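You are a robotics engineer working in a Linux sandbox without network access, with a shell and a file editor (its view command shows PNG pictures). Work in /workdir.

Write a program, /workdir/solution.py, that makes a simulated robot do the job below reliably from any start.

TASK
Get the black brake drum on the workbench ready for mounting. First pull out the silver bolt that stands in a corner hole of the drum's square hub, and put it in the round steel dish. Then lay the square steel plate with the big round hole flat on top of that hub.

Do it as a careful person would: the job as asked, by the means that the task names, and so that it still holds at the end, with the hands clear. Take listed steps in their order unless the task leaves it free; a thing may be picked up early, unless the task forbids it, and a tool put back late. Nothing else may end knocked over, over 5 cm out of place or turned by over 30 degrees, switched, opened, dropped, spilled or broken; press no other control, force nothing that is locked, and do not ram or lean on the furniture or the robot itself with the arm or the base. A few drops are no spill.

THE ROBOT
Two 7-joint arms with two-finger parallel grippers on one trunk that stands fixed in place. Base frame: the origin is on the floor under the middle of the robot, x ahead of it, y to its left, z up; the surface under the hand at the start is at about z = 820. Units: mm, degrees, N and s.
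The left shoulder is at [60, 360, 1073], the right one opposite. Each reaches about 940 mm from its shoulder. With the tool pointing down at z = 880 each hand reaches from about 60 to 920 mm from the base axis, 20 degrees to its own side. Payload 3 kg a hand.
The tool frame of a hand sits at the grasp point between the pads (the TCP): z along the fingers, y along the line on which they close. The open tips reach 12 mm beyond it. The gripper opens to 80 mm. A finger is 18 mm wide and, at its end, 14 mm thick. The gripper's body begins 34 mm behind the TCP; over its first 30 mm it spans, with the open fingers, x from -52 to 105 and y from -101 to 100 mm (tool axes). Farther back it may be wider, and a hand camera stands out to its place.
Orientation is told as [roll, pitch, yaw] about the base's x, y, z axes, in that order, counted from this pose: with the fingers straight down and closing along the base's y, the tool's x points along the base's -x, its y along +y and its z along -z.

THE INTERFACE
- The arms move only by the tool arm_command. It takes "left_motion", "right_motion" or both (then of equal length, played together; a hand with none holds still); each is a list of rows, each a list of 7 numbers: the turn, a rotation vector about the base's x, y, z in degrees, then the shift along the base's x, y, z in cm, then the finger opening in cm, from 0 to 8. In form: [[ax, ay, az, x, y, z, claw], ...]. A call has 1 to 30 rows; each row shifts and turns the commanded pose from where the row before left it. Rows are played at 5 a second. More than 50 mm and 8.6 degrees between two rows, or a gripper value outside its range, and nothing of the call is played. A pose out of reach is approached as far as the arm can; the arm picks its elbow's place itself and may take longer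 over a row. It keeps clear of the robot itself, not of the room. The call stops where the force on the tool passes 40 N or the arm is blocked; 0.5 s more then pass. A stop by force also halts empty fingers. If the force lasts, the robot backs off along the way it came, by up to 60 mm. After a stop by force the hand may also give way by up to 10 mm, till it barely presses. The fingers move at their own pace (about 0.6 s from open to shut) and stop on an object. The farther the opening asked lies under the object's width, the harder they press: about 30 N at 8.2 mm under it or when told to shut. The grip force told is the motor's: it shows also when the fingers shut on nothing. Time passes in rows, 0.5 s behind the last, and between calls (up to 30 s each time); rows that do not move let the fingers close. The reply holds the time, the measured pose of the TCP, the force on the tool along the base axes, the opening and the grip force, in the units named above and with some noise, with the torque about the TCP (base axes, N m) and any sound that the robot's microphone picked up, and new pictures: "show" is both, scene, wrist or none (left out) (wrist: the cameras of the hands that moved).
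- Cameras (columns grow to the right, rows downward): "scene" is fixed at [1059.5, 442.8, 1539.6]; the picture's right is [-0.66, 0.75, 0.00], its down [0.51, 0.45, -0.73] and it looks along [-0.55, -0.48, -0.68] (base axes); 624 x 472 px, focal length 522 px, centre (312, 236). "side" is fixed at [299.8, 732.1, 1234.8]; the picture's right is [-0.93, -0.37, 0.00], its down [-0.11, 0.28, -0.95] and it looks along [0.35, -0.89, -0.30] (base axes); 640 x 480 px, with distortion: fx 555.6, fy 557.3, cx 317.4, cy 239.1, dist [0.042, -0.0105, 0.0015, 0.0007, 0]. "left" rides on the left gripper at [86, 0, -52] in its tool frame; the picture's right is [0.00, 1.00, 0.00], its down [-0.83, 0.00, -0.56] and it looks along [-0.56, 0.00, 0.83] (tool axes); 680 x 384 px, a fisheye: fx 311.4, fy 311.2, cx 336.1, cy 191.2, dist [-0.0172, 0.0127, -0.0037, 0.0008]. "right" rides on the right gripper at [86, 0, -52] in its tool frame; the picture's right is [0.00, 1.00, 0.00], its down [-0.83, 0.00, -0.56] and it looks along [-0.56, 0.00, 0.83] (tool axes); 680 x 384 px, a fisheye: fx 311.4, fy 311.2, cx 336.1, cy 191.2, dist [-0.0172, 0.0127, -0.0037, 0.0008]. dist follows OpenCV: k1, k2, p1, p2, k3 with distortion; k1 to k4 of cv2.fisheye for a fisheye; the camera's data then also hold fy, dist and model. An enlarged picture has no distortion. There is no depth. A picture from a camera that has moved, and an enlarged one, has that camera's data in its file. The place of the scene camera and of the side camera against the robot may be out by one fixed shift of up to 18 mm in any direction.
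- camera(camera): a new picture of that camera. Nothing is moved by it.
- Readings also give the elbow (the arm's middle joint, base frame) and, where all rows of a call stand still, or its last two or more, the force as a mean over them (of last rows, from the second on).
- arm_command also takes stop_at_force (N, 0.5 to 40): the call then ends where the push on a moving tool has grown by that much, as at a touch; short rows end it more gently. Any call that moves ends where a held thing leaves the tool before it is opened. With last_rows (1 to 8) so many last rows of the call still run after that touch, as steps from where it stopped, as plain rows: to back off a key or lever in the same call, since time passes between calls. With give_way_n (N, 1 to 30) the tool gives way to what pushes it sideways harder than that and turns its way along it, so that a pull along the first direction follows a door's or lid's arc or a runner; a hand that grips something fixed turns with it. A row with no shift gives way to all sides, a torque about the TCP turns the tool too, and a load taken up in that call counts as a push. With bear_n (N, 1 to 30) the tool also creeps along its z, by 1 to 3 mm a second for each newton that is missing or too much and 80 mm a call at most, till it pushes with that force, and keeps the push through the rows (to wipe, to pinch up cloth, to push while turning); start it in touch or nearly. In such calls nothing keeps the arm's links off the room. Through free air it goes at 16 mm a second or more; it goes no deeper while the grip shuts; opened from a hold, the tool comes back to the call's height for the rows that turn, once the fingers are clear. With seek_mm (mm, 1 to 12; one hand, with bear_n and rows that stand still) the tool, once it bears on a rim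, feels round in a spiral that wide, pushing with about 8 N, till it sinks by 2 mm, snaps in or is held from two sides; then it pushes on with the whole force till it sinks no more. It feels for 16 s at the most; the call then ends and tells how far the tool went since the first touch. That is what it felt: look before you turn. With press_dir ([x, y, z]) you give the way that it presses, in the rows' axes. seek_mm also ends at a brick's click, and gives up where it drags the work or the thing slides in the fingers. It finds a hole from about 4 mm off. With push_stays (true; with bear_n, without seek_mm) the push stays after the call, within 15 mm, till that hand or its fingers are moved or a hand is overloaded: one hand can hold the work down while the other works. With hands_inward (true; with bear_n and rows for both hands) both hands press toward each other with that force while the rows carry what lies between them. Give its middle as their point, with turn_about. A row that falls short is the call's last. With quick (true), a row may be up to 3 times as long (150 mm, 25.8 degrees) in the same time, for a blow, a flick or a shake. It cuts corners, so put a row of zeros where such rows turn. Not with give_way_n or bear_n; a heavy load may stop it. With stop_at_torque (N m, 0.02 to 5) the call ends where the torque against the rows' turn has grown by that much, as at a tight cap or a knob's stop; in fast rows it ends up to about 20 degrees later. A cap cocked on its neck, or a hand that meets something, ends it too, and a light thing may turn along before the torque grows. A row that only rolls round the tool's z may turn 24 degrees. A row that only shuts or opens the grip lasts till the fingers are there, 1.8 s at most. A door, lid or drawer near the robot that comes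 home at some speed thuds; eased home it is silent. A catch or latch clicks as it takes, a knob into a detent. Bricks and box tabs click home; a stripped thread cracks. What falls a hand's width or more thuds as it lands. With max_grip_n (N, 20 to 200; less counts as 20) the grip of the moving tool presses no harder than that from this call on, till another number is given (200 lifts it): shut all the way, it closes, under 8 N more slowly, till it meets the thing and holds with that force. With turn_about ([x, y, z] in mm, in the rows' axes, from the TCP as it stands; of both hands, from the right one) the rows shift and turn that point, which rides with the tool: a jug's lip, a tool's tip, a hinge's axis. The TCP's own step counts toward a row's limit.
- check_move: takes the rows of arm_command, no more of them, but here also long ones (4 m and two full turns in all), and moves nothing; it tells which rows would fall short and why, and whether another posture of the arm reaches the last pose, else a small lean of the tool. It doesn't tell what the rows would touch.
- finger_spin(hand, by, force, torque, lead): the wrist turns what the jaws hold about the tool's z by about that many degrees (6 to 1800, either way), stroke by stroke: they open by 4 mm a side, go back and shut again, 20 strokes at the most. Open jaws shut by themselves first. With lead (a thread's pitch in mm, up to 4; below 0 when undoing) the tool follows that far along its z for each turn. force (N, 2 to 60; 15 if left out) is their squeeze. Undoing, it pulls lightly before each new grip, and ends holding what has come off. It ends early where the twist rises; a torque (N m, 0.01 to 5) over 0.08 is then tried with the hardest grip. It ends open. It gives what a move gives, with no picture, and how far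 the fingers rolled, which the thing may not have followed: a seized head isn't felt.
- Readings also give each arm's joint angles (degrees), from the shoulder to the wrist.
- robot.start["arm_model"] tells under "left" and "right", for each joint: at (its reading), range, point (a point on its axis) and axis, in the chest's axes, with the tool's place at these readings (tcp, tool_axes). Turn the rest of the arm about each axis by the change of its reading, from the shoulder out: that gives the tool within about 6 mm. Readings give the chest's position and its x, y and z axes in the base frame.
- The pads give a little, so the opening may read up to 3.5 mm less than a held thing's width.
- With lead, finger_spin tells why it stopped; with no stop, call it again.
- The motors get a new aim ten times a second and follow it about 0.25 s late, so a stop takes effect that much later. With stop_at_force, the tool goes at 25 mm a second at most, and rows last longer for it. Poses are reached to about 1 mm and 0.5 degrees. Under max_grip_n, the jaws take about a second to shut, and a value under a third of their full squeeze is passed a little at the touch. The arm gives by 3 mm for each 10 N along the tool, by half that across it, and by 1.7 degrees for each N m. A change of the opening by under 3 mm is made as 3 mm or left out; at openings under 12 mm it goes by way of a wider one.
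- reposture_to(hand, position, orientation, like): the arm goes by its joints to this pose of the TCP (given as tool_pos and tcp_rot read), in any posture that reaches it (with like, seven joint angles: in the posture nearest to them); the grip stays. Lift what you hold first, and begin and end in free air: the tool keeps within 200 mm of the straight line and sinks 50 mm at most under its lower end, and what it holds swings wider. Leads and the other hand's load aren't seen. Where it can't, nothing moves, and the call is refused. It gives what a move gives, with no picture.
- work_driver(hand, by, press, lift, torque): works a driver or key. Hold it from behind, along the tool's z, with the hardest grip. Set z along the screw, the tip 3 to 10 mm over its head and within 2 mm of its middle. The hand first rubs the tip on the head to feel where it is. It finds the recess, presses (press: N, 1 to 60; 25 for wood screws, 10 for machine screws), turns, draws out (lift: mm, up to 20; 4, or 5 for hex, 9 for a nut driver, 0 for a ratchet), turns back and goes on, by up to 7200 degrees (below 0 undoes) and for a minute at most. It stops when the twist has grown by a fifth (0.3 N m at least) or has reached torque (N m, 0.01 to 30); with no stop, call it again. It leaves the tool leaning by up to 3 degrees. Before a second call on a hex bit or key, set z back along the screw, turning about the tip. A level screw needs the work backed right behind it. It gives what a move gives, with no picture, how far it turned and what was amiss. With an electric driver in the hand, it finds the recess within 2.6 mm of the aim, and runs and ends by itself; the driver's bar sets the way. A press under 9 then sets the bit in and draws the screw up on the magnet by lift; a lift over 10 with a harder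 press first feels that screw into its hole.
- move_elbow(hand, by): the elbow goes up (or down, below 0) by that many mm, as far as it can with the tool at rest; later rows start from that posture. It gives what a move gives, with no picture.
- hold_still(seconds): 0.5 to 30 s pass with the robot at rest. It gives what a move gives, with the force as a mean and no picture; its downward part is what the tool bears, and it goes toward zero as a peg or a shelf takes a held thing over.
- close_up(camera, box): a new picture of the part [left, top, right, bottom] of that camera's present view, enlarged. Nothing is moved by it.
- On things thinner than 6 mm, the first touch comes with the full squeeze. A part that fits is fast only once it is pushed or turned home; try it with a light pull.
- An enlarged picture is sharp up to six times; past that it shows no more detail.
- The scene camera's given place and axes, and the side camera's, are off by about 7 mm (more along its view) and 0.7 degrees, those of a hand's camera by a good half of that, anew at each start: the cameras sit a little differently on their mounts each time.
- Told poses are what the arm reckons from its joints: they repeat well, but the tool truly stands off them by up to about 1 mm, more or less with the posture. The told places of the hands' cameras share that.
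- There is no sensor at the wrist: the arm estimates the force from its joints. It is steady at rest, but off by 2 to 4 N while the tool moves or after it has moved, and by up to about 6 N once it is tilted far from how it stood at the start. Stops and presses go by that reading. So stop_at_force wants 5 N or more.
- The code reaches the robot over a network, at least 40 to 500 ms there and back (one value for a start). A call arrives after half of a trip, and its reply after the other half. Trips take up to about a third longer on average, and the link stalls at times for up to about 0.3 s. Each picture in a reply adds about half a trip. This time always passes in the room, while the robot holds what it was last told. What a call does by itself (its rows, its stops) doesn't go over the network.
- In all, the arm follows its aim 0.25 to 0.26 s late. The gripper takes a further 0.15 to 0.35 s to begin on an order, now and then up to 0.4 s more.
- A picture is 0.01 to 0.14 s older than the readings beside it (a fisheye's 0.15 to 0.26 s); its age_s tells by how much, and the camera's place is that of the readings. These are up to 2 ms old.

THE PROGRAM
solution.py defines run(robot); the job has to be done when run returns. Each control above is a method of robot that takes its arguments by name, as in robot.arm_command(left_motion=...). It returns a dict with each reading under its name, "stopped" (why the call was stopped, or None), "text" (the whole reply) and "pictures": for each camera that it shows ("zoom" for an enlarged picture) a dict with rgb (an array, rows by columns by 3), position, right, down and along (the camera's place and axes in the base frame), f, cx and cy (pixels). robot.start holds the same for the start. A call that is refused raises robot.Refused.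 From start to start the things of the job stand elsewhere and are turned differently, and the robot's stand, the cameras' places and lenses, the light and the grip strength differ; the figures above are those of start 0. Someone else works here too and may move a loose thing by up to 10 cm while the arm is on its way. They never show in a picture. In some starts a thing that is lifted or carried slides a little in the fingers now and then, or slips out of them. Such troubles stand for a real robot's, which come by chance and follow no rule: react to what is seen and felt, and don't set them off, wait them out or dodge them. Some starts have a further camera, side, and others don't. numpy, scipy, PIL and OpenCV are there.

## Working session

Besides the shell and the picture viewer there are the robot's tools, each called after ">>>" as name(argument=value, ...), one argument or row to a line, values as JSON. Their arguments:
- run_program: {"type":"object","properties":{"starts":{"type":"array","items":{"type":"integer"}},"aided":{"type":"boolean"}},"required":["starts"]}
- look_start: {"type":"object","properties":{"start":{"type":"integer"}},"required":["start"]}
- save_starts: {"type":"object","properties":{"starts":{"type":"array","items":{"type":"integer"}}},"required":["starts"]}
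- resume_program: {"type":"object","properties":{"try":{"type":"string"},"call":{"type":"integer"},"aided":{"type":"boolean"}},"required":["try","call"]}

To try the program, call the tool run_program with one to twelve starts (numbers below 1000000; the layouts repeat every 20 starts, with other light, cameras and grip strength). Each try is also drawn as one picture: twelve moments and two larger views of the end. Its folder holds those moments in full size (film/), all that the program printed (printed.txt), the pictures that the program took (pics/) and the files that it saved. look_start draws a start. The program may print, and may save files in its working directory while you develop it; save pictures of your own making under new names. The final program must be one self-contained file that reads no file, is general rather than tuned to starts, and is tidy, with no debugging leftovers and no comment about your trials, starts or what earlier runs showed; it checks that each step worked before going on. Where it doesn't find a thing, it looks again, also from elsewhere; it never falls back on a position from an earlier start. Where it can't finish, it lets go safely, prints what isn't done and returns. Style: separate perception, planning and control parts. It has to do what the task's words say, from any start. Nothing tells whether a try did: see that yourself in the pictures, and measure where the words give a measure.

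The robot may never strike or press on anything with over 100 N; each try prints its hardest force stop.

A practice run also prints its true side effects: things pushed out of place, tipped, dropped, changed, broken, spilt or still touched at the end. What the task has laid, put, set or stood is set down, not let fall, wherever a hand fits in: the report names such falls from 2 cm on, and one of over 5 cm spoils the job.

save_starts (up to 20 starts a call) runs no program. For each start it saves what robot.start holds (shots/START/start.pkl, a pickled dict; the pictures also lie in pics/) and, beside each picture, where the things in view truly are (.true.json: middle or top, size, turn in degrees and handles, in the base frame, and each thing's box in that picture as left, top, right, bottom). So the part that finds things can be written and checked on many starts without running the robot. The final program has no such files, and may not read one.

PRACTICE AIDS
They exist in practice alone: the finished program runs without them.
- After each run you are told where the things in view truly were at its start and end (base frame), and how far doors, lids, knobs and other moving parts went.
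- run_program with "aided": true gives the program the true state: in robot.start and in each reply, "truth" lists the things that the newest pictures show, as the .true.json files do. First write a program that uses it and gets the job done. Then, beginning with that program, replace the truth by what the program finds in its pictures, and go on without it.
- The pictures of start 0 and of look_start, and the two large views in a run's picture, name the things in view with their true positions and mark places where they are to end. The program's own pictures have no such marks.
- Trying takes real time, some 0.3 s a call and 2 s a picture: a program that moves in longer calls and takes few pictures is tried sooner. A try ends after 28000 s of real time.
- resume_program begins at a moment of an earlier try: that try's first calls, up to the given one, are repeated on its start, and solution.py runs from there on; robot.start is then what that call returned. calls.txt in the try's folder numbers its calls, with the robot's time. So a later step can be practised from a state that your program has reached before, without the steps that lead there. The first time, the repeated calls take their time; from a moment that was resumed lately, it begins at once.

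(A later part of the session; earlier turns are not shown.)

>>> run_program(
  starts=[140,141,142,143,144,145,146,147,148,149,150,151],
)

```text
start 140: the program ran to its end; ended at 234 s after 119 calls; force stops 0; side effects: none; picture: runs/062_start140/film.png
truly, at the start (base frame, mm): silver flange bolt middle [743.0, 17.0, 939.0], turned -135.0 degrees; steel parts dish middle [587.0, -179.0, 841.0], turned -91.0 degrees; steel setting plate middle [706.0, 215.0, 825.0], turned -34.0 degrees; right brake drum middle [792.0, 14.0, 888.0], turned -135.0 degrees; nut middle [560.0, -197.0, 838.0], turned -56.0 degrees; nut middle [599.0, -181.0, 838.0], turned -26.0 degrees; washer middle [610.0, -212.0, 835.0], turned -96.0 degrees; nut middle [570.0, -153.0, 838.0], turned -86.0 degrees; washer middle [618.0, -154.0, 835.0], turned -96.0 degrees; crumpled paper ball middle [742.0, -391.0, 846.0], turned -135.0 degrees
truly, at the end (base frame, mm): silver flange bolt middle [556.0, -217.0, 842.0], turned -113.0 degrees; steel parts dish middle [587.0, -179.0, 841.0], turned -91.0 degrees; steel setting plate middle [791.0, 15.0, 947.0], turned 39.0 degrees; right brake drum middle [792.0, 14.0, 888.0], turned -135.0 degrees

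start 141: the program ran to its end; ended at 479 s after 278 calls; force stops 1, the hardest at 40 N; side effects: none; picture: runs/062_start141/film.png
truly, at the start (base frame, mm): silver flange bolt middle [750.0, -295.0, 939.0], turned 159.0 degrees; steel parts dish middle [438.0, -69.0, 841.0], turned 86.0 degrees; steel setting plate middle [696.0, 173.0, 825.0], turned -58.0 degrees; right brake drum middle [767.0, -341.0, 888.0], turned 159.0 degrees; crumpled paper ball middle [671.0, -532.0, 846.0], turned -135.0 degrees; nut middle [466.0, -53.0, 838.0], turned 121.0 degrees; washer middle [417.0, -36.0, 835.0], turned 81.0 degrees; nut middle [427.0, -67.0, 838.0], turned 151.0 degrees; nut middle [454.0, -97.0, 838.0], turned 91.0 degrees
truly, at the end (base frame, mm): silver flange bolt middle [431.0, -42.0, 843.0], turned -60.0 degrees; steel parts dish middle [438.0, -69.0, 841.0], turned 86.0 degrees; steel setting plate middle [766.0, -341.0, 947.0], turned -34.0 degrees; right brake drum middle [767.0, -341.0, 888.0], turned 159.0 degrees
Trouble: the right arm was stopped (stopped in row 4 (right hand): the held thing left the tool; the commanded pose is now the measured one).
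Trouble: the plate is not seen in the hand.
Trouble: the plate is not seen in the hand.

start 142: the program ran to its end; ended at 204 s after 123 calls; force stops 0; side effects: none; picture: runs/062_start142/film.png
truly, at the start (base frame, mm): silver flange bolt middle [708.0, -89.0, 939.0], turned -135.0 degrees; steel parts dish middle [504.0, -182.0, 841.0], turned -162.0 degrees; steel setting plate middle [663.0, 197.0, 825.0], turned 66.0 degrees; right brake drum middle [757.0, -92.0, 888.0], turned -135.0 degrees; nut middle [507.0, -193.0, 838.0], turned -97.0 degrees; washer middle [538.0, -203.0, 835.0], turned -167.0 degrees; washer middle [481.0, -214.0, 835.0], turned -167.0 degrees; nut middle [524.0, -157.0, 838.0], turned -157.0 degrees; nut middle [479.0, -162.0, 838.0], turned -127.0 degrees; crumpled paper ball middle [706.0, -497.0, 846.0], turned -135.0 degrees
truly, at the end (base frame, mm): silver flange bolt middle [517.0, -137.0, 842.0], turned 89.0 degrees; steel parts dish middle [504.0, -182.0, 841.0], turned -162.0 degrees; steel setting plate middle [757.0, -92.0, 947.0], turned -134.0 degrees; right brake drum middle [756.0, -92.0, 888.0], turned -135.0 degrees

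start 143: the program ran to its end; ended at 285 s after 151 calls; force stops 0; side effects: none; picture: runs/062_start143/film.png
truly, at the start (base frame, mm): silver flange bolt middle [725.0, 99.0, 939.0], turned 41.0 degrees; steel parts dish middle [610.0, -292.0, 841.0], turned 102.0 degrees; steel setting plate middle [892.0, 365.0, 825.0], turned -91.0 degrees; right brake drum middle [676.0, 105.0, 888.0], turned 41.0 degrees; nut middle [633.0, -269.0, 838.0], turned 137.0 degrees; washer middle [581.0, -265.0, 835.0], turned 97.0 degrees; nut middle [598.0, -293.0, 838.0], turned 167.0 degrees; nut middle [633.0, -314.0, 838.0], turned 107.0 degrees; washer middle [586.0, -323.0, 835.0], turned 97.0 degrees; crumpled paper ball middle [742.0, -461.0, 846.0], turned -135.0 degrees
truly, at the end (base frame, mm): silver flange bolt middle [623.0, -251.0, 842.0], turned -92.0 degrees; steel parts dish middle [610.0, -292.0, 841.0], turned 102.0 degrees; steel setting plate middle [677.0, 105.0, 947.0], turned -138.0 degrees; right brake drum middle [676.0, 105.0, 888.0], turned 41.0 degrees

start 144: the program ran to its end; ended at 406 s after 221 calls; force stops 1, the hardest at 40 N; side effects: none; picture: runs/062_start144/film.png
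truly, at the start (base frame, mm): silver flange bolt middle [710.0, -152.0, 939.0], turned -50.0 degrees; steel parts dish middle [394.0, -18.0, 841.0], turned 133.0 degrees; steel setting plate middle [897.0, 306.0, 825.0], turned -118.0 degrees; right brake drum middle [718.0, -104.0, 888.0], turned -50.0 degrees; crumpled paper ball middle [706.0, -426.0, 846.0], turned -135.0 degrees
truly, at the end (base frame, mm): silver flange bolt middle [398.0, 9.0, 847.0], turned -39.0 degrees; steel parts dish middle [394.0, -18.0, 841.0], turned 133.0 degrees; steel setting plate middle [717.0, -104.0, 947.0], turned -50.0 degrees; right brake drum middle [717.0, -104.0, 888.0], turned -50.0 degrees
Trouble: the right arm was stopped (stopped in row 11 (right hand): the held thing left the tool; the commanded pose is now the measured one).

start 145: the program ran to its end; ended at 300 s after 144 calls; force stops 0; side effects: none; picture: runs/062_start145/film.png
truly, at the start (base frame, mm): silver flange bolt middle [711.0, -111.0, 939.0], turned -138.0 degrees; steel parts dish middle [532.0, 21.0, 841.0], turned 123.0 degrees; steel setting plate middle [842.0, 377.0, 825.0], turned 160.0 degrees; right brake drum middle [759.0, -116.0, 888.0], turned -137.0 degrees; washer middle [520.0, -17.0, 835.0], turned 118.0 degrees; nut middle [561.0, 9.0, 838.0], turned 128.0 degrees; nut middle [521.0, 16.0, 838.0], turned -172.0 degrees; nut middle [544.0, 51.0, 838.0], turned 158.0 degrees; washer middle [495.0, 35.0, 835.0], turned 118.0 degrees
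truly, at the end (base frame, mm): silver flange bolt middle [504.0, 46.0, 843.0], turned -43.0 degrees; steel parts dish middle [532.0, 21.0, 841.0], turned 123.0 degrees; steel setting plate middle [759.0, -116.0, 947.0], turned -139.0 degrees; right brake drum middle [759.0, -116.0, 888.0], turned -138.0 degrees

start 146: the program ran to its end; ended at 205 s after 127 calls; force stops 3, the hardest at 40 N; side effects: none; picture: runs/062_start146/film.png
truly, at the start (base frame, mm): silver flange bolt middle [669.0, 321.0, 939.0], turned 1.0 degrees; steel parts dish middle [552.0, 111.0, 841.0], turned -149.0 degrees; steel setting plate middle [367.0, 502.0, 825.0], turned 23.0 degrees; right brake drum middle [636.0, 357.0, 888.0], turned 1.0 degrees; washer middle [537.0, 74.0, 835.0], turned -154.0 degrees; nut middle [557.0, 100.0, 838.0], turned -84.0 degrees; washer middle [590.0, 98.0, 835.0], turned -154.0 degrees; nut middle [523.0, 125.0, 838.0], turned -114.0 degrees; nut middle [566.0, 140.0, 838.0], turned -144.0 degrees; sponge middle [560.0, 630.0, 836.0]; crumpled paper ball middle [801.0, 98.0, 846.0], turned -90.0 degrees
truly, at the end (base frame, mm): silver flange bolt middle [547.0, 155.0, 842.0], turned 157.0 degrees; steel parts dish middle [552.0, 111.0, 841.0], turned -149.0 degrees; steel setting plate middle [636.0, 358.0, 947.0], turned -1.0 degrees; right brake drum middle [636.0, 357.0, 888.0], turned 1.0 degrees

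start 147: the program ran to its end; ended at 249 s after 148 calls; force stops 0; side effects: none; picture: runs/062_start147/film.png
truly, at the start (base frame, mm): silver flange bolt middle [773.0, -121.0, 939.0], turned 134.0 degrees; steel parts dish middle [406.0, -182.0, 841.0], turned 83.0 degrees; steel setting plate middle [632.0, 107.0, 825.0], turned 38.0 degrees; right brake drum middle [770.0, -170.0, 888.0], turned 135.0 degrees; nut middle [420.0, -211.0, 838.0], turned 88.0 degrees; nut middle [435.0, -168.0, 838.0], turned 118.0 degrees; nut middle [394.0, -180.0, 838.0], turned 148.0 degrees; washer middle [373.0, -204.0, 835.0], turned 78.0 degrees; washer middle [387.0, -148.0, 835.0], turned 78.0 degrees
truly, at the end (base frame, mm): silver flange bolt middle [405.0, -159.0, 842.0], turned -82.0 degrees; steel parts dish middle [406.0, -182.0, 841.0], turned 83.0 degrees; steel setting plate middle [770.0, -170.0, 947.0], turned -45.0 degrees; right brake drum middle [770.0, -170.0, 888.0], turned 135.0 degrees
Trouble: the fingers did not get into the plate's hole.

start 148: the program ran to its end; ended at 329 s after 181 calls; force stops 0; side effects: none; picture: runs/062_start148/film.png
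truly, at the start (base frame, mm): silver flange bolt middle [794.0, -101.0, 939.0], turned -46.0 degrees; steel parts dish middle [482.0, -92.0, 841.0], turned 175.0 degrees; steel setting plate middle [928.0, 474.0, 825.0], turned -143.0 degrees; right brake drum middle [798.0, -52.0, 888.0], turned -45.0 degrees; washer middle [505.0, -124.0, 835.0], turned 170.0 degrees; nut middle [510.0, -76.0, 838.0], turned -180.0 degrees; nut middle [480.0, -104.0, 838.0], turned -120.0 degrees; nut middle [467.0, -64.0, 838.0], turned -150.0 degrees; washer middle [448.0, -112.0, 835.0], turned 170.0 degrees
truly, at the end (base frame, mm): silver flange bolt middle [491.0, -72.0, 842.0], turned 127.0 degrees; steel parts dish middle [482.0, -92.0, 841.0], turned 175.0 degrees; steel setting plate middle [797.0, -52.0, 947.0], turned 138.0 degrees; right brake drum middle [798.0, -52.0, 888.0], turned -45.0 degrees

start 149: the program ran to its end; ended at 365 s after 218 calls; force stops 1, the hardest at 40 N; side effects: none; picture: runs/062_start149/film.png
truly, at the start (base frame, mm): silver flange bolt middle [662.0, -101.0, 939.0], turned -152.0 degrees; steel parts dish middle [357.0, -103.0, 841.0], turned -92.0 degrees; steel setting plate middle [336.0, 136.0, 825.0], turned 94.0 degrees; right brake drum middle [708.0, -118.0, 888.0], turned -152.0 degrees; sponge middle [560.0, 180.0, 836.0]; yellow flange bolt middle [612.0, 315.0, 840.0], turned 21.0 degrees; yellow flange bolt middle [600.0, 350.0, 840.0], turned -16.0 degrees; washer middle [379.0, -136.0, 835.0], turned -97.0 degrees; yellow flange bolt middle [612.0, 385.0, 840.0], turned -53.0 degrees; nut middle [369.0, -104.0, 838.0], turned -27.0 degrees; nut middle [330.0, -120.0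, 838.0], turned -57.0 degrees; washer middle [388.0, -79.0, 835.0], turned -97.0 degrees; yellow flange bolt middle [600.0, 420.0, 840.0], turned -90.0 degrees; nut middle [340.0, -76.0, 838.0], turned -87.0 degrees
truly, at the end (base frame, mm): silver flange bolt middle [326.0, -96.0, 842.0], turned -76.0 degrees; steel parts dish middle [357.0, -103.0, 841.0], turned -92.0 degrees; steel setting plate middle [708.0, -118.0, 947.0], turned 27.0 degrees; right brake drum middle [708.0, -118.0, 888.0], turned -152.0 degrees
Trouble: the right arm was stopped (stopped in row 1 (right hand): the held thing left the tool; the commanded pose is now the measured one).
Trouble: the fingers did not get into the plate's hole.

start 150: the program ran to its end; ended at 346 s after 218 calls; force stops 1, the hardest at 40 N; side effects: none; picture: runs/062_start150/film.png
truly, at the start (base frame, mm): silver flange bolt middle [464.0, 419.0, 939.0], turned 79.0 degrees; steel parts dish middle [315.0, 85.0, 841.0], turned -8.0 degrees; steel setting plate middle [321.0, 652.0, 825.0], turned 61.0 degrees; right brake drum middle [422.0, 394.0, 888.0], turned 79.0 degrees; washer middle [350.0, 103.0, 835.0], turned -13.0 degrees; nut middle [329.0, 56.0, 838.0], turned 27.0 degrees; nut middle [318.0, 97.0, 838.0], turned 57.0 degrees; nut middle [286.0, 71.0, 838.0], turned -3.0 degrees; washer middle [294.0, 119.0, 835.0], turned -13.0 degrees; sponge middle [560.0, 630.0, 836.0]
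truly, at the end (base frame, mm): silver flange bolt middle [289.0, 53.0, 842.0], turned 65.0 degrees; steel parts dish middle [314.0, 81.0, 841.0], turned -10.0 degrees; steel setting plate middle [423.0, 394.0, 947.0], turned 79.0 degrees; right brake drum middle [422.0, 394.0, 888.0], turned 79.0 degrees
Trouble: the bolt has slipped out.

start 151: the program ran to its end; ended at 258 s after 164 calls; force stops 2, the hardest at 40 N; side effects: none; picture: runs/062_start151/film.png
truly, at the start (base frame, mm): silver flange bolt middle [551.0, 269.0, 939.0], turned -87.0 degrees; steel parts dish middle [317.0, 64.0, 841.0], turned 7.0 degrees; steel setting plate middle [295.0, 550.0, 825.0], turned -44.0 degrees; right brake drum middle [586.0, 304.0, 888.0], turned -87.0 degrees; nut middle [338.0, 40.0, 838.0], turned 42.0 degrees; washer middle [346.0, 91.0, 835.0], turned 2.0 degrees; nut middle [317.0, 76.0, 838.0], turned 72.0 degrees; sponge middle [560.0, 630.0, 836.0]; nut middle [293.0, 43.0, 838.0], turned 12.0 degrees
truly, at the end (base frame, mm): silver flange bolt middle [314.0, 42.0, 842.0], turned 2.0 degrees; steel parts dish middle [317.0, 64.0, 841.0], turned 7.0 degrees; steel setting plate middle [586.0, 303.0, 947.0], turned -86.0 degrees; right brake drum middle [586.0, 304.0, 888.0], turned -87.0 degrees
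Trouble: the fingers did not get into the plate's hole.
```

View /workdir/runs/062_start141/film.png

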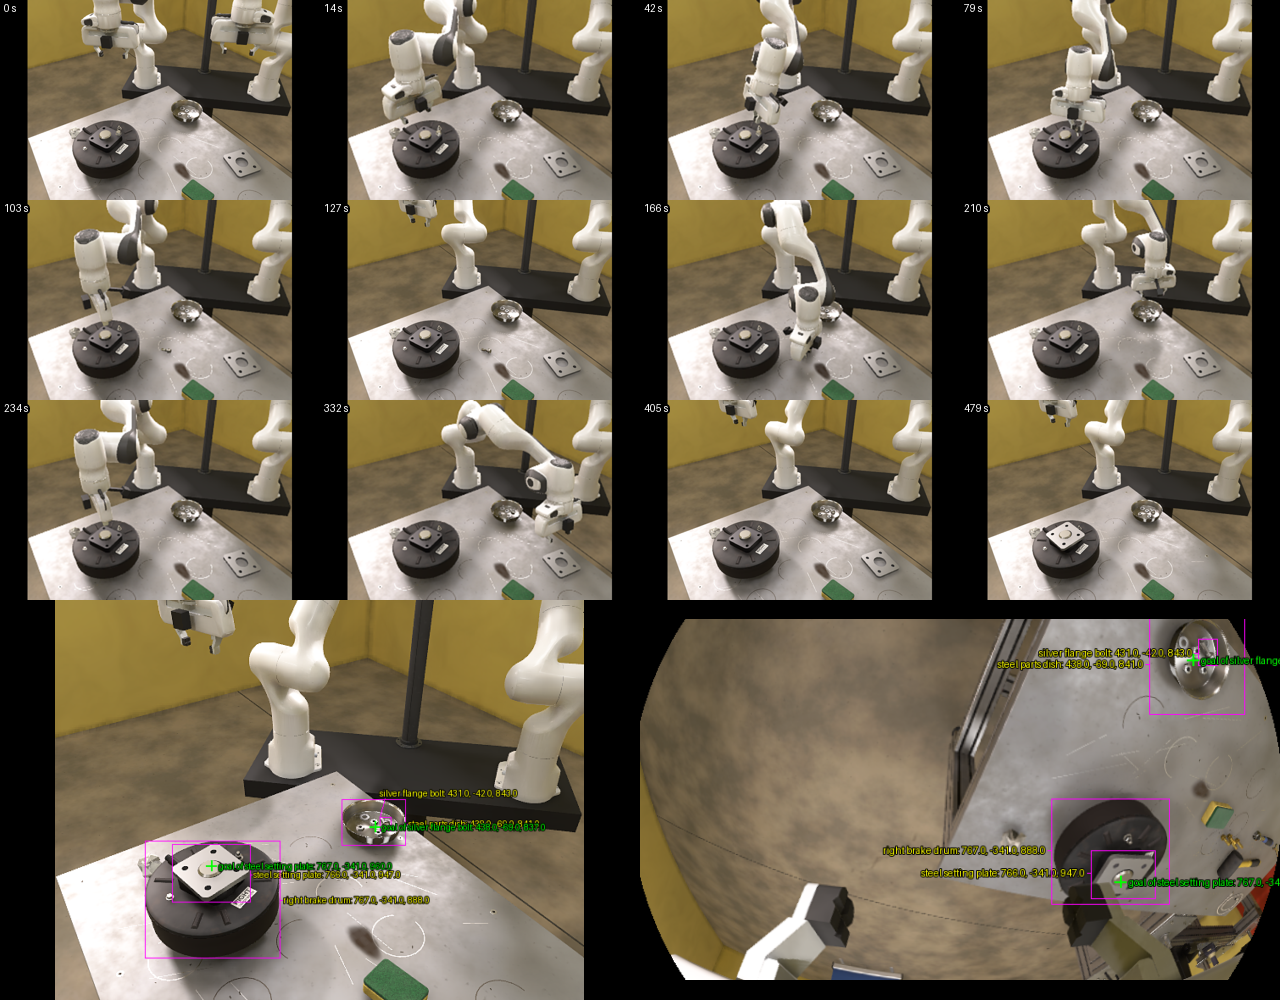

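View /workdir/runs/062_start144/film.png

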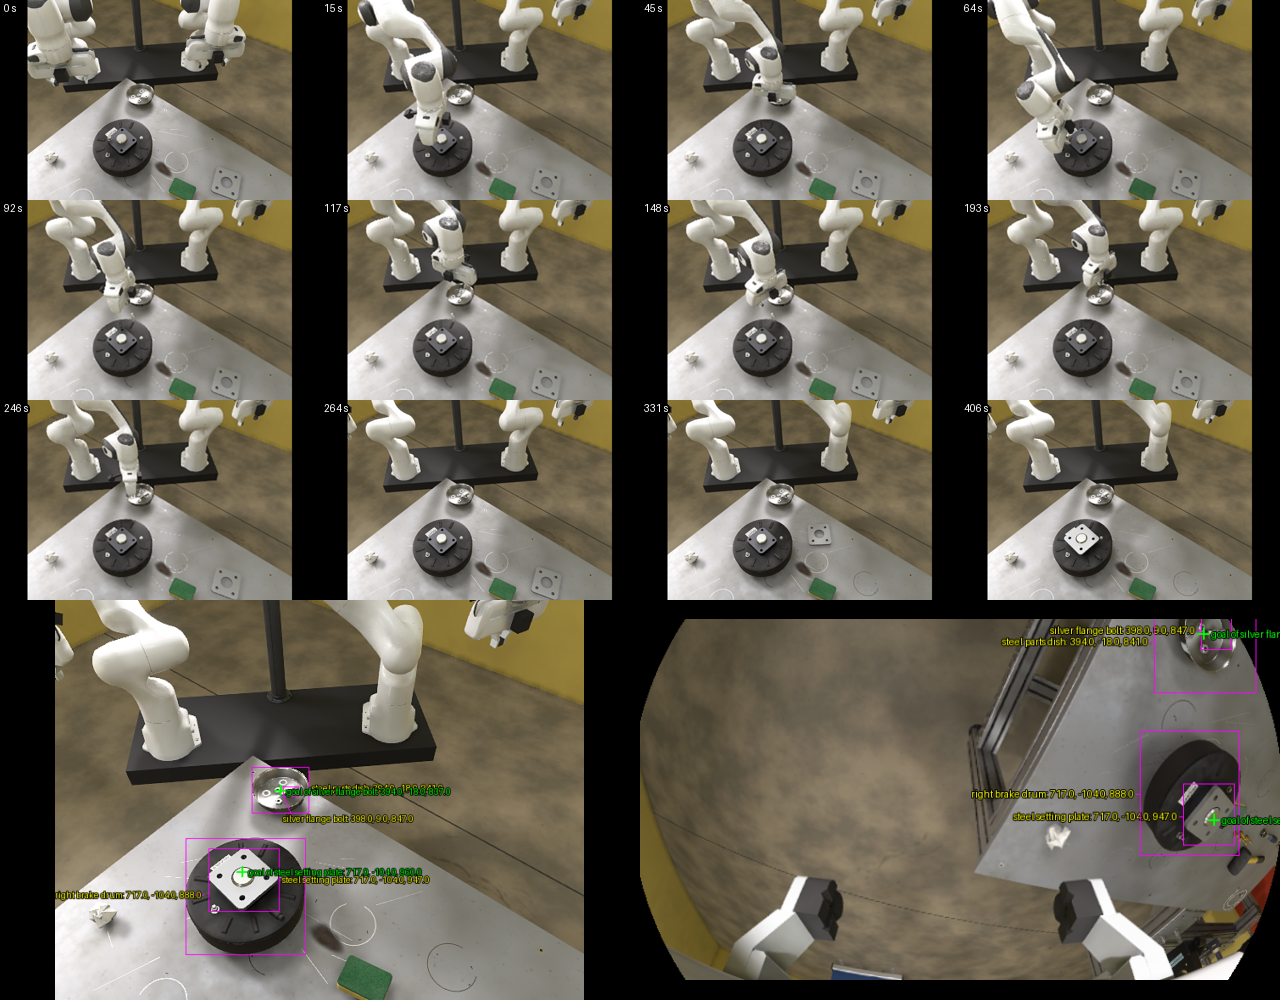

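```bash
cd /workdir; cut -c1-170 runs/062_start141/calls.txt | sed -n 150,280p; ls runs/062_start141/pics | tail -50
```

```text
150 246.2 s arm_command
151 250.4 s arm_command
152 251.8 s arm_command
153 252.0 s camera
154 253.0 s arm_command
155 258.7 s arm_command
156 260.7 s arm_command
157 260.9 s camera
158 261.2 s check_move
159 263.2 s arm_command
160 266.9 s arm_command
161 270.5 s arm_command
162 270.7 s camera
163 272.0 s arm_command
164 272.9 s arm_command
165 275.3 s arm_command
166 277.0 s arm_command
167 277.1 s camera
168 277.5 s check_move
169 278.5 s arm_command
170 280.4 s arm_command
171 286.1 s arm_command
172 289.2 s arm_command
173 291.3 s arm_command
174 297.6 s arm_command
175 299.1 s arm_command
176 300.6 s arm_command
177 301.4 s arm_command
178 302.7 s arm_command
179 304.0 s arm_command
180 305.4 s arm_command
181 307.5 s arm_command
182 307.7 s check_move
183 313.7 s arm_command
184 314.0 s camera
185 316.8 s arm_command
186 317.0 s check_move
187 321.1 s arm_command
188 321.3 s camera
189 321.8 s check_move
190 326.6 s arm_command
191 326.8 s camera
192 327.3 s check_move
193 331.6 s arm_command
194 331.8 s camera
195 334.0 s arm_command
196 334.2 s check_move
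197 336.5 s arm_command
198 337.4 s arm_command
199 337.5 s camera
200 339.3 s arm_command
201 343.2 s arm_command
202 344.5 s arm_command
203 344.7 s camera
204 345.7 s arm_command
205 351.4 s arm_command
206 353.5 s arm_command
207 353.6 s camera
208 354.0 s check_move
209 355.9 s arm_command
210 359.5 s arm_command
211 363.2 s arm_command
212 363.3 s camera
213 364.8 s arm_command
214 365.6 s arm_command
215 367.9 s arm_command
216 369.4 s arm_command
217 369.5 s camera
218 369.9 s check_move
219 371.0 s arm_command
220 372.9 s arm_command
221 378.3 s arm_command
222 381.4 s arm_command
223 383.5 s arm_command
224 390.1 s arm_command
225 391.7 s arm_command
226 392.5 s arm_command
227 394.2 s arm_command
228 395.5 s arm_command
229 396.8 s arm_command
230 398.9 s arm_command
231 399.0 s check_move
232 405.1 s arm_command
233 405.2 s camera
234 408.0 s arm_command
235 408.3 s check_move
236 412.4 s arm_command
237 412.5 s camera
238 413.0 s check_move
239 417.8 s arm_command
240 418.0 s camera
241 418.4 s check_move
242 422.7 s arm_command
243 422.9 s camera
244 424.8 s arm_command
245 425.1 s check_move
246 427.0 s arm_command
247 427.9 s arm_command
248 428.1 s camera
249 429.9 s arm_command
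250 433.9 s arm_command
251 435.2 s arm_command
252 435.4 s camera
253 436.4 s arm_command
254 442.0 s arm_command
255 444.1 s arm_command
256 444.3 s camera
257 444.6 s check_move
258 446.4 s arm_command
259 450.1 s arm_command
260 453.8 s arm_command
261 454.0 s camera
262 455.2 s arm_command
263 456.0 s arm_command
264 456.9 s arm_command
265 459.1 s arm_command
266 460.6 s arm_command
267 460.8 s camera
268 461.8 s arm_command
269 463.2 s arm_command
270 464.5 s arm_command
271 465.7 s arm_command
272 467.8 s arm_command
273 469.1 s arm_command
274 469.3 s check_move
275 473.8 s arm_command
276 474.0 s camera
277 474.4 s check_move
278 478.5 s arm_command
173_right.json
173_right.png
178_right.json
178_right.png
183_right.json
183_right.png
187_right.json
187_right.png
193_right.json
193_right.png
198_right.json
198_right.png
217_scene.json
217_scene.png
221_right.json
221_right.png
224_right.json
224_right.png
228_right.json
228_right.png
233_right.json
233_right.png
237_right.json
237_right.png
242_right.json
242_right.png
247_right.json
247_right.png
252_right.json
252_right.png
270_scene.json
270_scene.png
274_right.json
274_right.png
277_right.json
277_right.png
280_right.json
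280_right.png
286_right.json
286_right.png
290_right.json
290_right.png
294_right.json
294_right.png
300_right.json
300_right.png
306_right.json
306_right.png
316_right.json
316_right.png
```

```bash
cd /workdir; ls runs/062_start141/pics/*.png | tail -28 | xargs -n1 basename | tr '\n' ' '; python3 - <<'E'
from PIL import Image
d='/workdir/runs/062_start141/pics/'
fs=['183','187','193','198','237','242','247','252','290','294','300','306']
W,H=680,384
im=Image.new('RGB',(W*2,H*3))
for i,f in enumerate(['193','198','247','252','300','306']):
    im.paste(Image.open(d+f+'_right.png'),((i%2)*W,(i//2)*H))
im.save('/tmp/m.png')
E
grep -n "def sight_held_plate" -A22 solution.py
```

```text
162_scene.png 166_right.png 170_right.png 173_right.png 178_right.png 183_right.png 187_right.png 193_right.png 198_right.png 217_scene.png 221_right.png 224_right.png 228_right.png 233_right.png 237_right.png 242_right.png 247_right.png 252_right.png 270_scene.png 274_right.png 277_right.png 280_right.png 286_right.png 290_right.png 294_right.png 300_right.png 306_right.png 316_right.png 547:def sight_held_plate(view, expected):
548-    """The place of the plate, which is about where expected and may lean, or None."""
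549-    place, _ = locate(view, PLATE.outline, expected.pos, 9, yaws=expected.yaw + np.arange(-14, 15, 2.0), lean=4.0)
550-    return place if place.score > 0.5 else None
551-
552-
553-def has_stayed(view, outline, place):
554-    """Whether a part is still at its place, though the view may show only a piece of its outline."""
555-    here, anywhere = (search(view, outline, place.pos - corner, place.pos + corner, 2.0, (place.yaw,))[0]
556-                      for corner in ((7, 7, 0), (110, 110, 0)))
557-    return here.score > 0.8 * anywhere.score
558-
559-
560-def by_label(views, drum):
561-    """The drum's place, turned so that its white label lies toward its -y. That tells where its fittings stand."""
562-    spots = drum.to_base([[(x, y, DRUM_FACE) for x in range(-20, 21, 4)] for y in (-80, 80)])
563-    near, far = np.nan_to_num([view.sample(spots) for view in views]).mean(axis=2).max(axis=0)
564-    return drum if near > far else drum.turned(180)
565-
566-
567-@dataclass(frozen=True)
568-class Changes:
569-    """How much the look of each point of a grid has changed between earlier and later views."""
```

View /tmp/m.png

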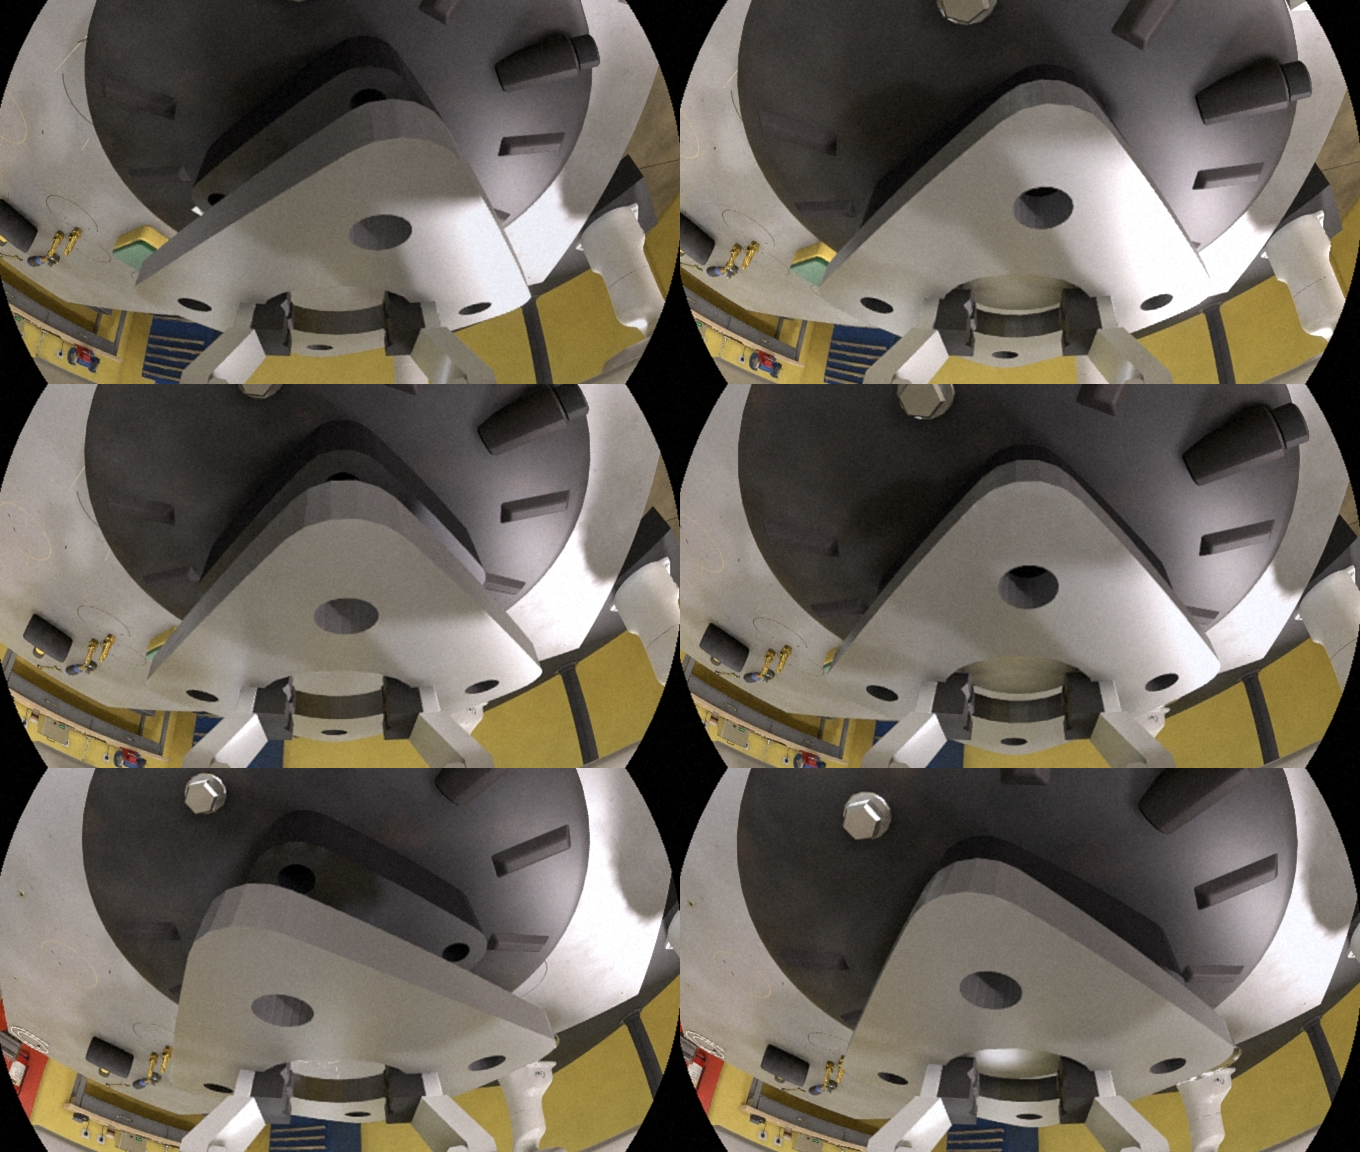

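```bash
cd /workdir; cat src/b2_fit.py; cat /tmp/lk.py
```

```text
@dataclass(frozen=True)
class Match:
    """Points of an outline, and the edges that were found for them in a view: a pixel and the way across it."""
    outline: Outline
    pixels: np.ndarray
    across: np.ndarray

    def __getitem__(self, chosen):
        return Match(self.outline[chosen], self.pixels[chosen], self.across[chosen])

    def misses(self, view, place):
        return ((view.project(place.to_base(self.outline.points)) - self.pixels) * self.across).sum(axis=1)


def trace(view, outline, place, within):
    """Looks for the edge of each point of the outline, up to `within` mm to either side of where it should be."""
    offsets = np.arange(-within - 0.4, within + 0.5, 0.2)
    lines = place.to_base(outline.points[:, None] + offsets[:, None] * outline.normals[:, None])
    pixels = view.project(lines)
    stride = np.linalg.norm(pixels[:, -1] - pixels[:, 0], axis=1) / len(offsets) + 1e-9
    slope = ndimage.gaussian_filter1d(view.sample(lines), 1.5, axis=1, order=1, mode="nearest")
    slope = np.nan_to_num(slope) / stride[:, None]
    slope = np.where(outline.signed[:, None], slope, abs(slope))
    peaks = (slope == ndimage.maximum_filter1d(slope, 3, axis=1)) & (slope > 0.015) & (abs(offsets) <= within)
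    best = np.argmax(peaks * slope * np.exp(-(offsets / within) ** 2), axis=1)
    found = np.flatnonzero(peaks.any(axis=1))
    points = lines[found, best[found]]
    along = view.project(points + np.cross(UP, outline.normals[found]) @ place.axes.T * 0.5) - view.project(points)
    across = along[:, ::-1] * (1, -1) / np.linalg.norm(along, axis=1, keepdims=True)
    return Match(outline[found], pixels[found, best[found]], across)


def nudged(place, change):
    """The place shifted by change[:3], and turned by the rotation vector change[3:]."""
    return replace(place, pos=place.pos + change[:3],
                   axes=Rotation.from_rotvec(change[3:], degrees=True).as_matrix() @ place.axes)


def weighed(match, misses, pixel_noise=0.7, worth=12.0):
    """Residuals in which stray edges count for little, and a whole outline as much as `worth` sure points."""
    return np.sign(misses) * np.sqrt(worth * match.outline.weights * np.log1p((misses / pixel_noise) ** 2))


def share_shown(view, outline, place):
    """The share of an outline that lies within the picture."""
    return np.average(np.isfinite(view.sample(place.to_base(outline.points)[None])[0]), weights=outline.weights)


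def refine(view, outline, guess, leeway):
    """Fits the outline to the edges in the view. leeway: how far each of the six values of a nudge may be off."""
    change = np.zeros(6)
    for within in (4.0, 3.0, 2.0, 1.4):
        match = trace(view, outline, nudged(guess, change * leeway), within)
        change = least_squares(lambda c: np.append(
            weighed(match, match.misses(view, nudged(guess, c * leeway)), within / 2), c), change, max_nfev=12).x
    place = nudged(guess, change * leeway)
    match = match[abs(match.misses(view, place)) < 1.3]
    fitting = match.outline.weights.sum() / outline.weights.sum()
    return replace(place, score=float(fitting / max(share_shown(view, outline, place), 0.75))), match


def locate(view, outline, near, within, heights=(0.0,), yaws=np.arange(0.0, 180.0, 4.0), lean=0.3):
    """The place of a part up to `within` mm from a point, at about one of the heights over it, and its match."""
    corner = np.array([within, within, 0.0])
    guess = max((search(view, outline, near + height * UP - corner, near + height * UP + corner, 1.5, yaws)[0]
                 for height in heights), key=lambda place: place.score)
    guesses = [guess, guess.turned(90)] if np.ptp(yaws) > 90 else [guess]
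    leeway = np.array([10, 10, 5, lean, lean, 10])
    return max((refine(view, outline, guess, leeway) for guess in guesses), key=lambda fit: fit[0].score)


class Eye:
    """The camera on one hand. It learns how it truly sits from views, from several sides, of parts that stand still.

    Its state holds the camera's mount, and then the x, y and yaw of the part that it saw last.
    """

    def __init__(self):
        self.state = np.zeros(9)
        self.covariance = np.diag([2.5, 2.5, 6.0, 0.3, 0.3, 0.3, 1e3, 1e3, 1e3]) ** 2
        self.trained = False

    def view(self, picture):
        return View.of(picture).remounted(self.state[:6])

    def find(self, picture, part, near, within):
        """The place of an upright part that stands at the height of `near`, or None."""
        heights = (0.0,) if self.trained else (-12.0, -6.0, 0.0, 6.0, 12.0)
        place, match = locate(self.view(picture), part.outline, near, within, heights, part.yaws)
        if place.score < SURE or abs(place.pos[2] - near[2]) > (5 if self.trained else 22):
            return None
        self.learn(View.of(picture), match, place, near[2])
        return Place(np.append(self.state[6:8], near[2]), turn("z", self.state[8]), place.score)

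    def learn(self, view, match, place, z):
        """Takes in a sighting, as a further one of the last part unless that would fit badly."""
        def residuals(state, mean, root):
            part = Place(np.append(state[6:8], z), turn("z", state[8]))
            misses = match.misses(view.remounted(state[:6]), part) * np.sqrt(20 * match.outline.weights)
            return np.append(misses, root @ (state - mean))

        start = np.array([*self.state[:6], *place.pos[:2], place.yaw])
        last = np.append(self.state[:8], place.yaw + wrap(self.state[8] - place.yaw, 180))
        priors = ((start, block_diag(self.covariance[:6, :6], 1e4 * np.eye(3))),
                  (last, self.covariance + np.diag([0] * 6 + [0.2, 0.2, 0.05])))
        anew, again = (least_squares(residuals, start, args=(mean, np.linalg.cholesky(np.linalg.inv(spread)).T))
                       for mean, spread in priors)
        fit = again if again.cost < anew.cost + 8 else anew
        self.state, self.covariance, self.trained = fit.x, np.linalg.inv(fit.jac.T @ fit.jac), True


def rough_places(view, part, z, count=3):
    """Likely places of a part anywhere on the bench, best first."""
    places = search(view, part.rough_outline, (150, -950, z), (1150, 950, z), 2.5, part.yaws[::2], 12)
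    if part is DISH:
        places = [replace(place, score=place.score + glitter(view, place.above(DISH_FLOOR + 8))) for place in places]
    return sorted((place for place in places if place.score > part.rough_score), key=lambda place: -place.score)[:count]


def rough_place_near(view, part, known):
    """Where a far camera, which is a little off, shows a part whose place is known; or None."""
    return next((place for place in rough_places(view, part, BENCH_Z) if span(place.pos, known.pos) < 70), None)


def glitter(view, centre):
    """How much detail, other than plain edges, there is about a point. The shiny dish has a lot, painted rings none."""
    grid = level_grid(centre - (60, 60, 0), centre + (60, 60, 0), 2.0)
    edges = edge_field(view, grid, 0.03)
    detail = ndimage.gaussian_filter(abs(edges) ** 2, 4) - abs(ndimage.gaussian_filter(edges ** 2, 4))
    return float(detail[span(grid, centre) < 50].mean())


def open_holes(view, drum):
    """Tells for each corner hole of the hub whether the view shows it empty: dark, against a lighter rim."""
    def tones(radius, centre):
        return view.sample(drum.to_base(circle(radius, HUB_TOP, centre=centre).points)[None])

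    return np.array([np.percentile(tones(7.5, hole), 25) - np.median(tones(3, hole)) > 0.35 for hole in CORNER_HOLES])


@dataclass(frozen=True)
class Chart:
    """Which cells of a level grid are taken."""
    grid: np.ndarray
    taken: np.ndarray

    @property
    def step(self):
        return self.grid[1, 0, 0] - self.grid[0, 0, 0]

    @cached_property
    def distances(self):
        return ndimage.distance_transform_edt(np.pad(~self.taken, 1))[1:-1, 1:-1] * self.step

    def room(self, points):
        """The distance of points from the nearest taken cell."""
        return look_up(self.grid, self.distances, points)

    def share_taken(self, points):
        return float(np.mean(self.room(points) < 1))

    def inset(self, point):
        """How far a point lies within the outer bounds of the free cells."""
        bounds = cv2.convexHull(np.float32(self.grid[~self.taken][:, :2]))
        return cv2.pointPolygonTest(bounds, (float(point[0]), float(point[1])), True)

    def near(self, points, radius):
        return span(self.grid[..., None, :], points).min(axis=-1) < radius

    def blocked(self, points, radius):
        """The chart with the cells taken that lie that near to any of the points."""
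        return replace(self, taken=self.taken | self.near(points, radius))

    def without(self, points, radius):
        """The chart with the cells freed that lie that near to any of the points."""
        return replace(self, taken=self.taken & ~self.near(points, radius))


def dish_chart(view, dish):
    """What lies on the floor of the dish, told by its fine detail from the smooth sheen of the steel."""
    middle = dish.above(DISH_FLOOR + 4)
    grid = level_grid(middle - (70, 70, 0), middle + (70, 70, 0), 0.5)
    tone = view.sample(grid)
    fine = ndimage.gaussian_filter(tone, 1.0) - ndimage.gaussian_filter(tone, 3.5)
    busy = ~(ndimage.gaussian_filter(fine ** 2, 3) < 0.04 ** 2) & (span(grid, middle) < DISH_FLOOR_RADIUS - 5)
    brush = cv2.getStructuringElement(cv2.MORPH_ELLIPSE, (11, 11))
    things = cv2.morphologyEx(cv2.morphologyEx(np.uint8(busy), cv2.MORPH_CLOSE, brush), cv2.MORPH_OPEN, brush)
    return Chart(grid, (things > 0) | (span(grid, middle) > DISH_FLOOR_RADIUS))


def bench_chart(views, centre, radius):
    """The bare bench: what any of the views shows of the smooth region of one tint, that far round a point.

    Painted lines are passed over. The region does not spread through narrow gaps, such as faint bits of an edge.
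    """
    grid = level_grid((100, -950, centre[2]), (1200, 950), 4.0)
    bare = np.zeros(grid.shape[:2], bool)
    for view in views:
        colours = view.sample(grid, np.log(view.picture["rgb"].astype(np.float32) + 14))
        seen = np.isfinite(colours).all(axis=2)
        colours = ndimage.median_filter(np.nan_to_num(colours), (5, 5, 1))
        tone = colours.mean(axis=2, keepdims=True)
        tint = colours - tone
        slopes = ndimage.gaussian_gradient_magnitude(np.dstack([tone, 4 * tint]), 0.8, axes=(0, 1))
        ring = seen & (abs(span(grid, centre) - radius) < 25)
        smooth = seen & (slopes.max(axis=2) < 0.07) & (abs(tint - np.median(tint[ring], axis=0)).max(axis=2) < 0.07)
        cores = ndimage.label(ndimage.distance_transform_edt(smooth) > 5)[0]
        votes = np.bincount(cores[ring], minlength=2)
        bare |= ndimage.binary_dilation(cores == 1 + np.argmax(votes[1:]), iterations=8, mask=smooth)
    return Chart(grid, ~bare)


def sight_held_plate(view, expected):
    """The place of the plate, which is about where expected and may lean, or None."""
    place, _ = locate(view, PLATE.outline, expected.pos, 9, yaws=expected.yaw + np.arange(-14, 15, 2.0), lean=4.0)
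    return place if place.score > 0.5 else None


def has_stayed(view, outline, place):
    """Whether a part is still at its place, though the view may show only a piece of its outline."""
    here, anywhere = (search(view, outline, place.pos - corner, place.pos + corner, 2.0, (place.yaw,))[0]
                      for corner in ((7, 7, 0), (110, 110, 0)))
    return here.score > 0.8 * anywhere.score


def by_label(views, drum):
    """The drum's place, turned so that its white label lies toward its -y. That tells where its fittings stand."""
    spots = drum.to_base([[(x, y, DRUM_FACE) for x in range(-20, 21, 4)] for y in (-80, 80)])
    near, far = np.nan_to_num([view.sample(spots) for view in views]).mean(axis=2).max(axis=0)
    return drum if near > far else drum.turned(180)


import sys; sys.path.insert(0,'/tmp')
from fiteval import *
from mont import mont
def load(run): return pickle.load(open('/workdir/runs/%s/log.pkl'%run,'rb'))
def views(L,a,b):
    for i in range(a,b):
        n,kw,r=L[i]
        if isinstance(r,dict):
            for c,p in r.get('pictures',{}).items():
                if 'rgb' not in p: continue
                v=S.View.of({**p,'rgb':cv2.imdecode(p['rgb'],1)})
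                if c in r['mounts']: v=v.remounted(r['mounts'][c])
                yield i,c,v
def crop(v,pt,half=70,K=2,gamma=0.6):
    im=v.picture['rgb'][...,::-1]; im=np.uint8(255*(im/255.)**gamma)
    q=v.project(np.array(pt,float))
    return cv2.resize(cv2.getRectSubPix(np.ascontiguousarray(im),(2*half,2*half),(float(q[0]),float(q[1]))),None,fx=K,fy=K,interpolation=cv2.INTER_CUBIC)
def truth(L,i,key):
    for n,kw,r in L[i::-1]:
        T=[] if isinstance(r,str) else r.get('truth') or []; T=T['things'] if isinstance(T,dict) else T
        for t in T:
            if key in t['name']: return np.array(t['centre'])
```

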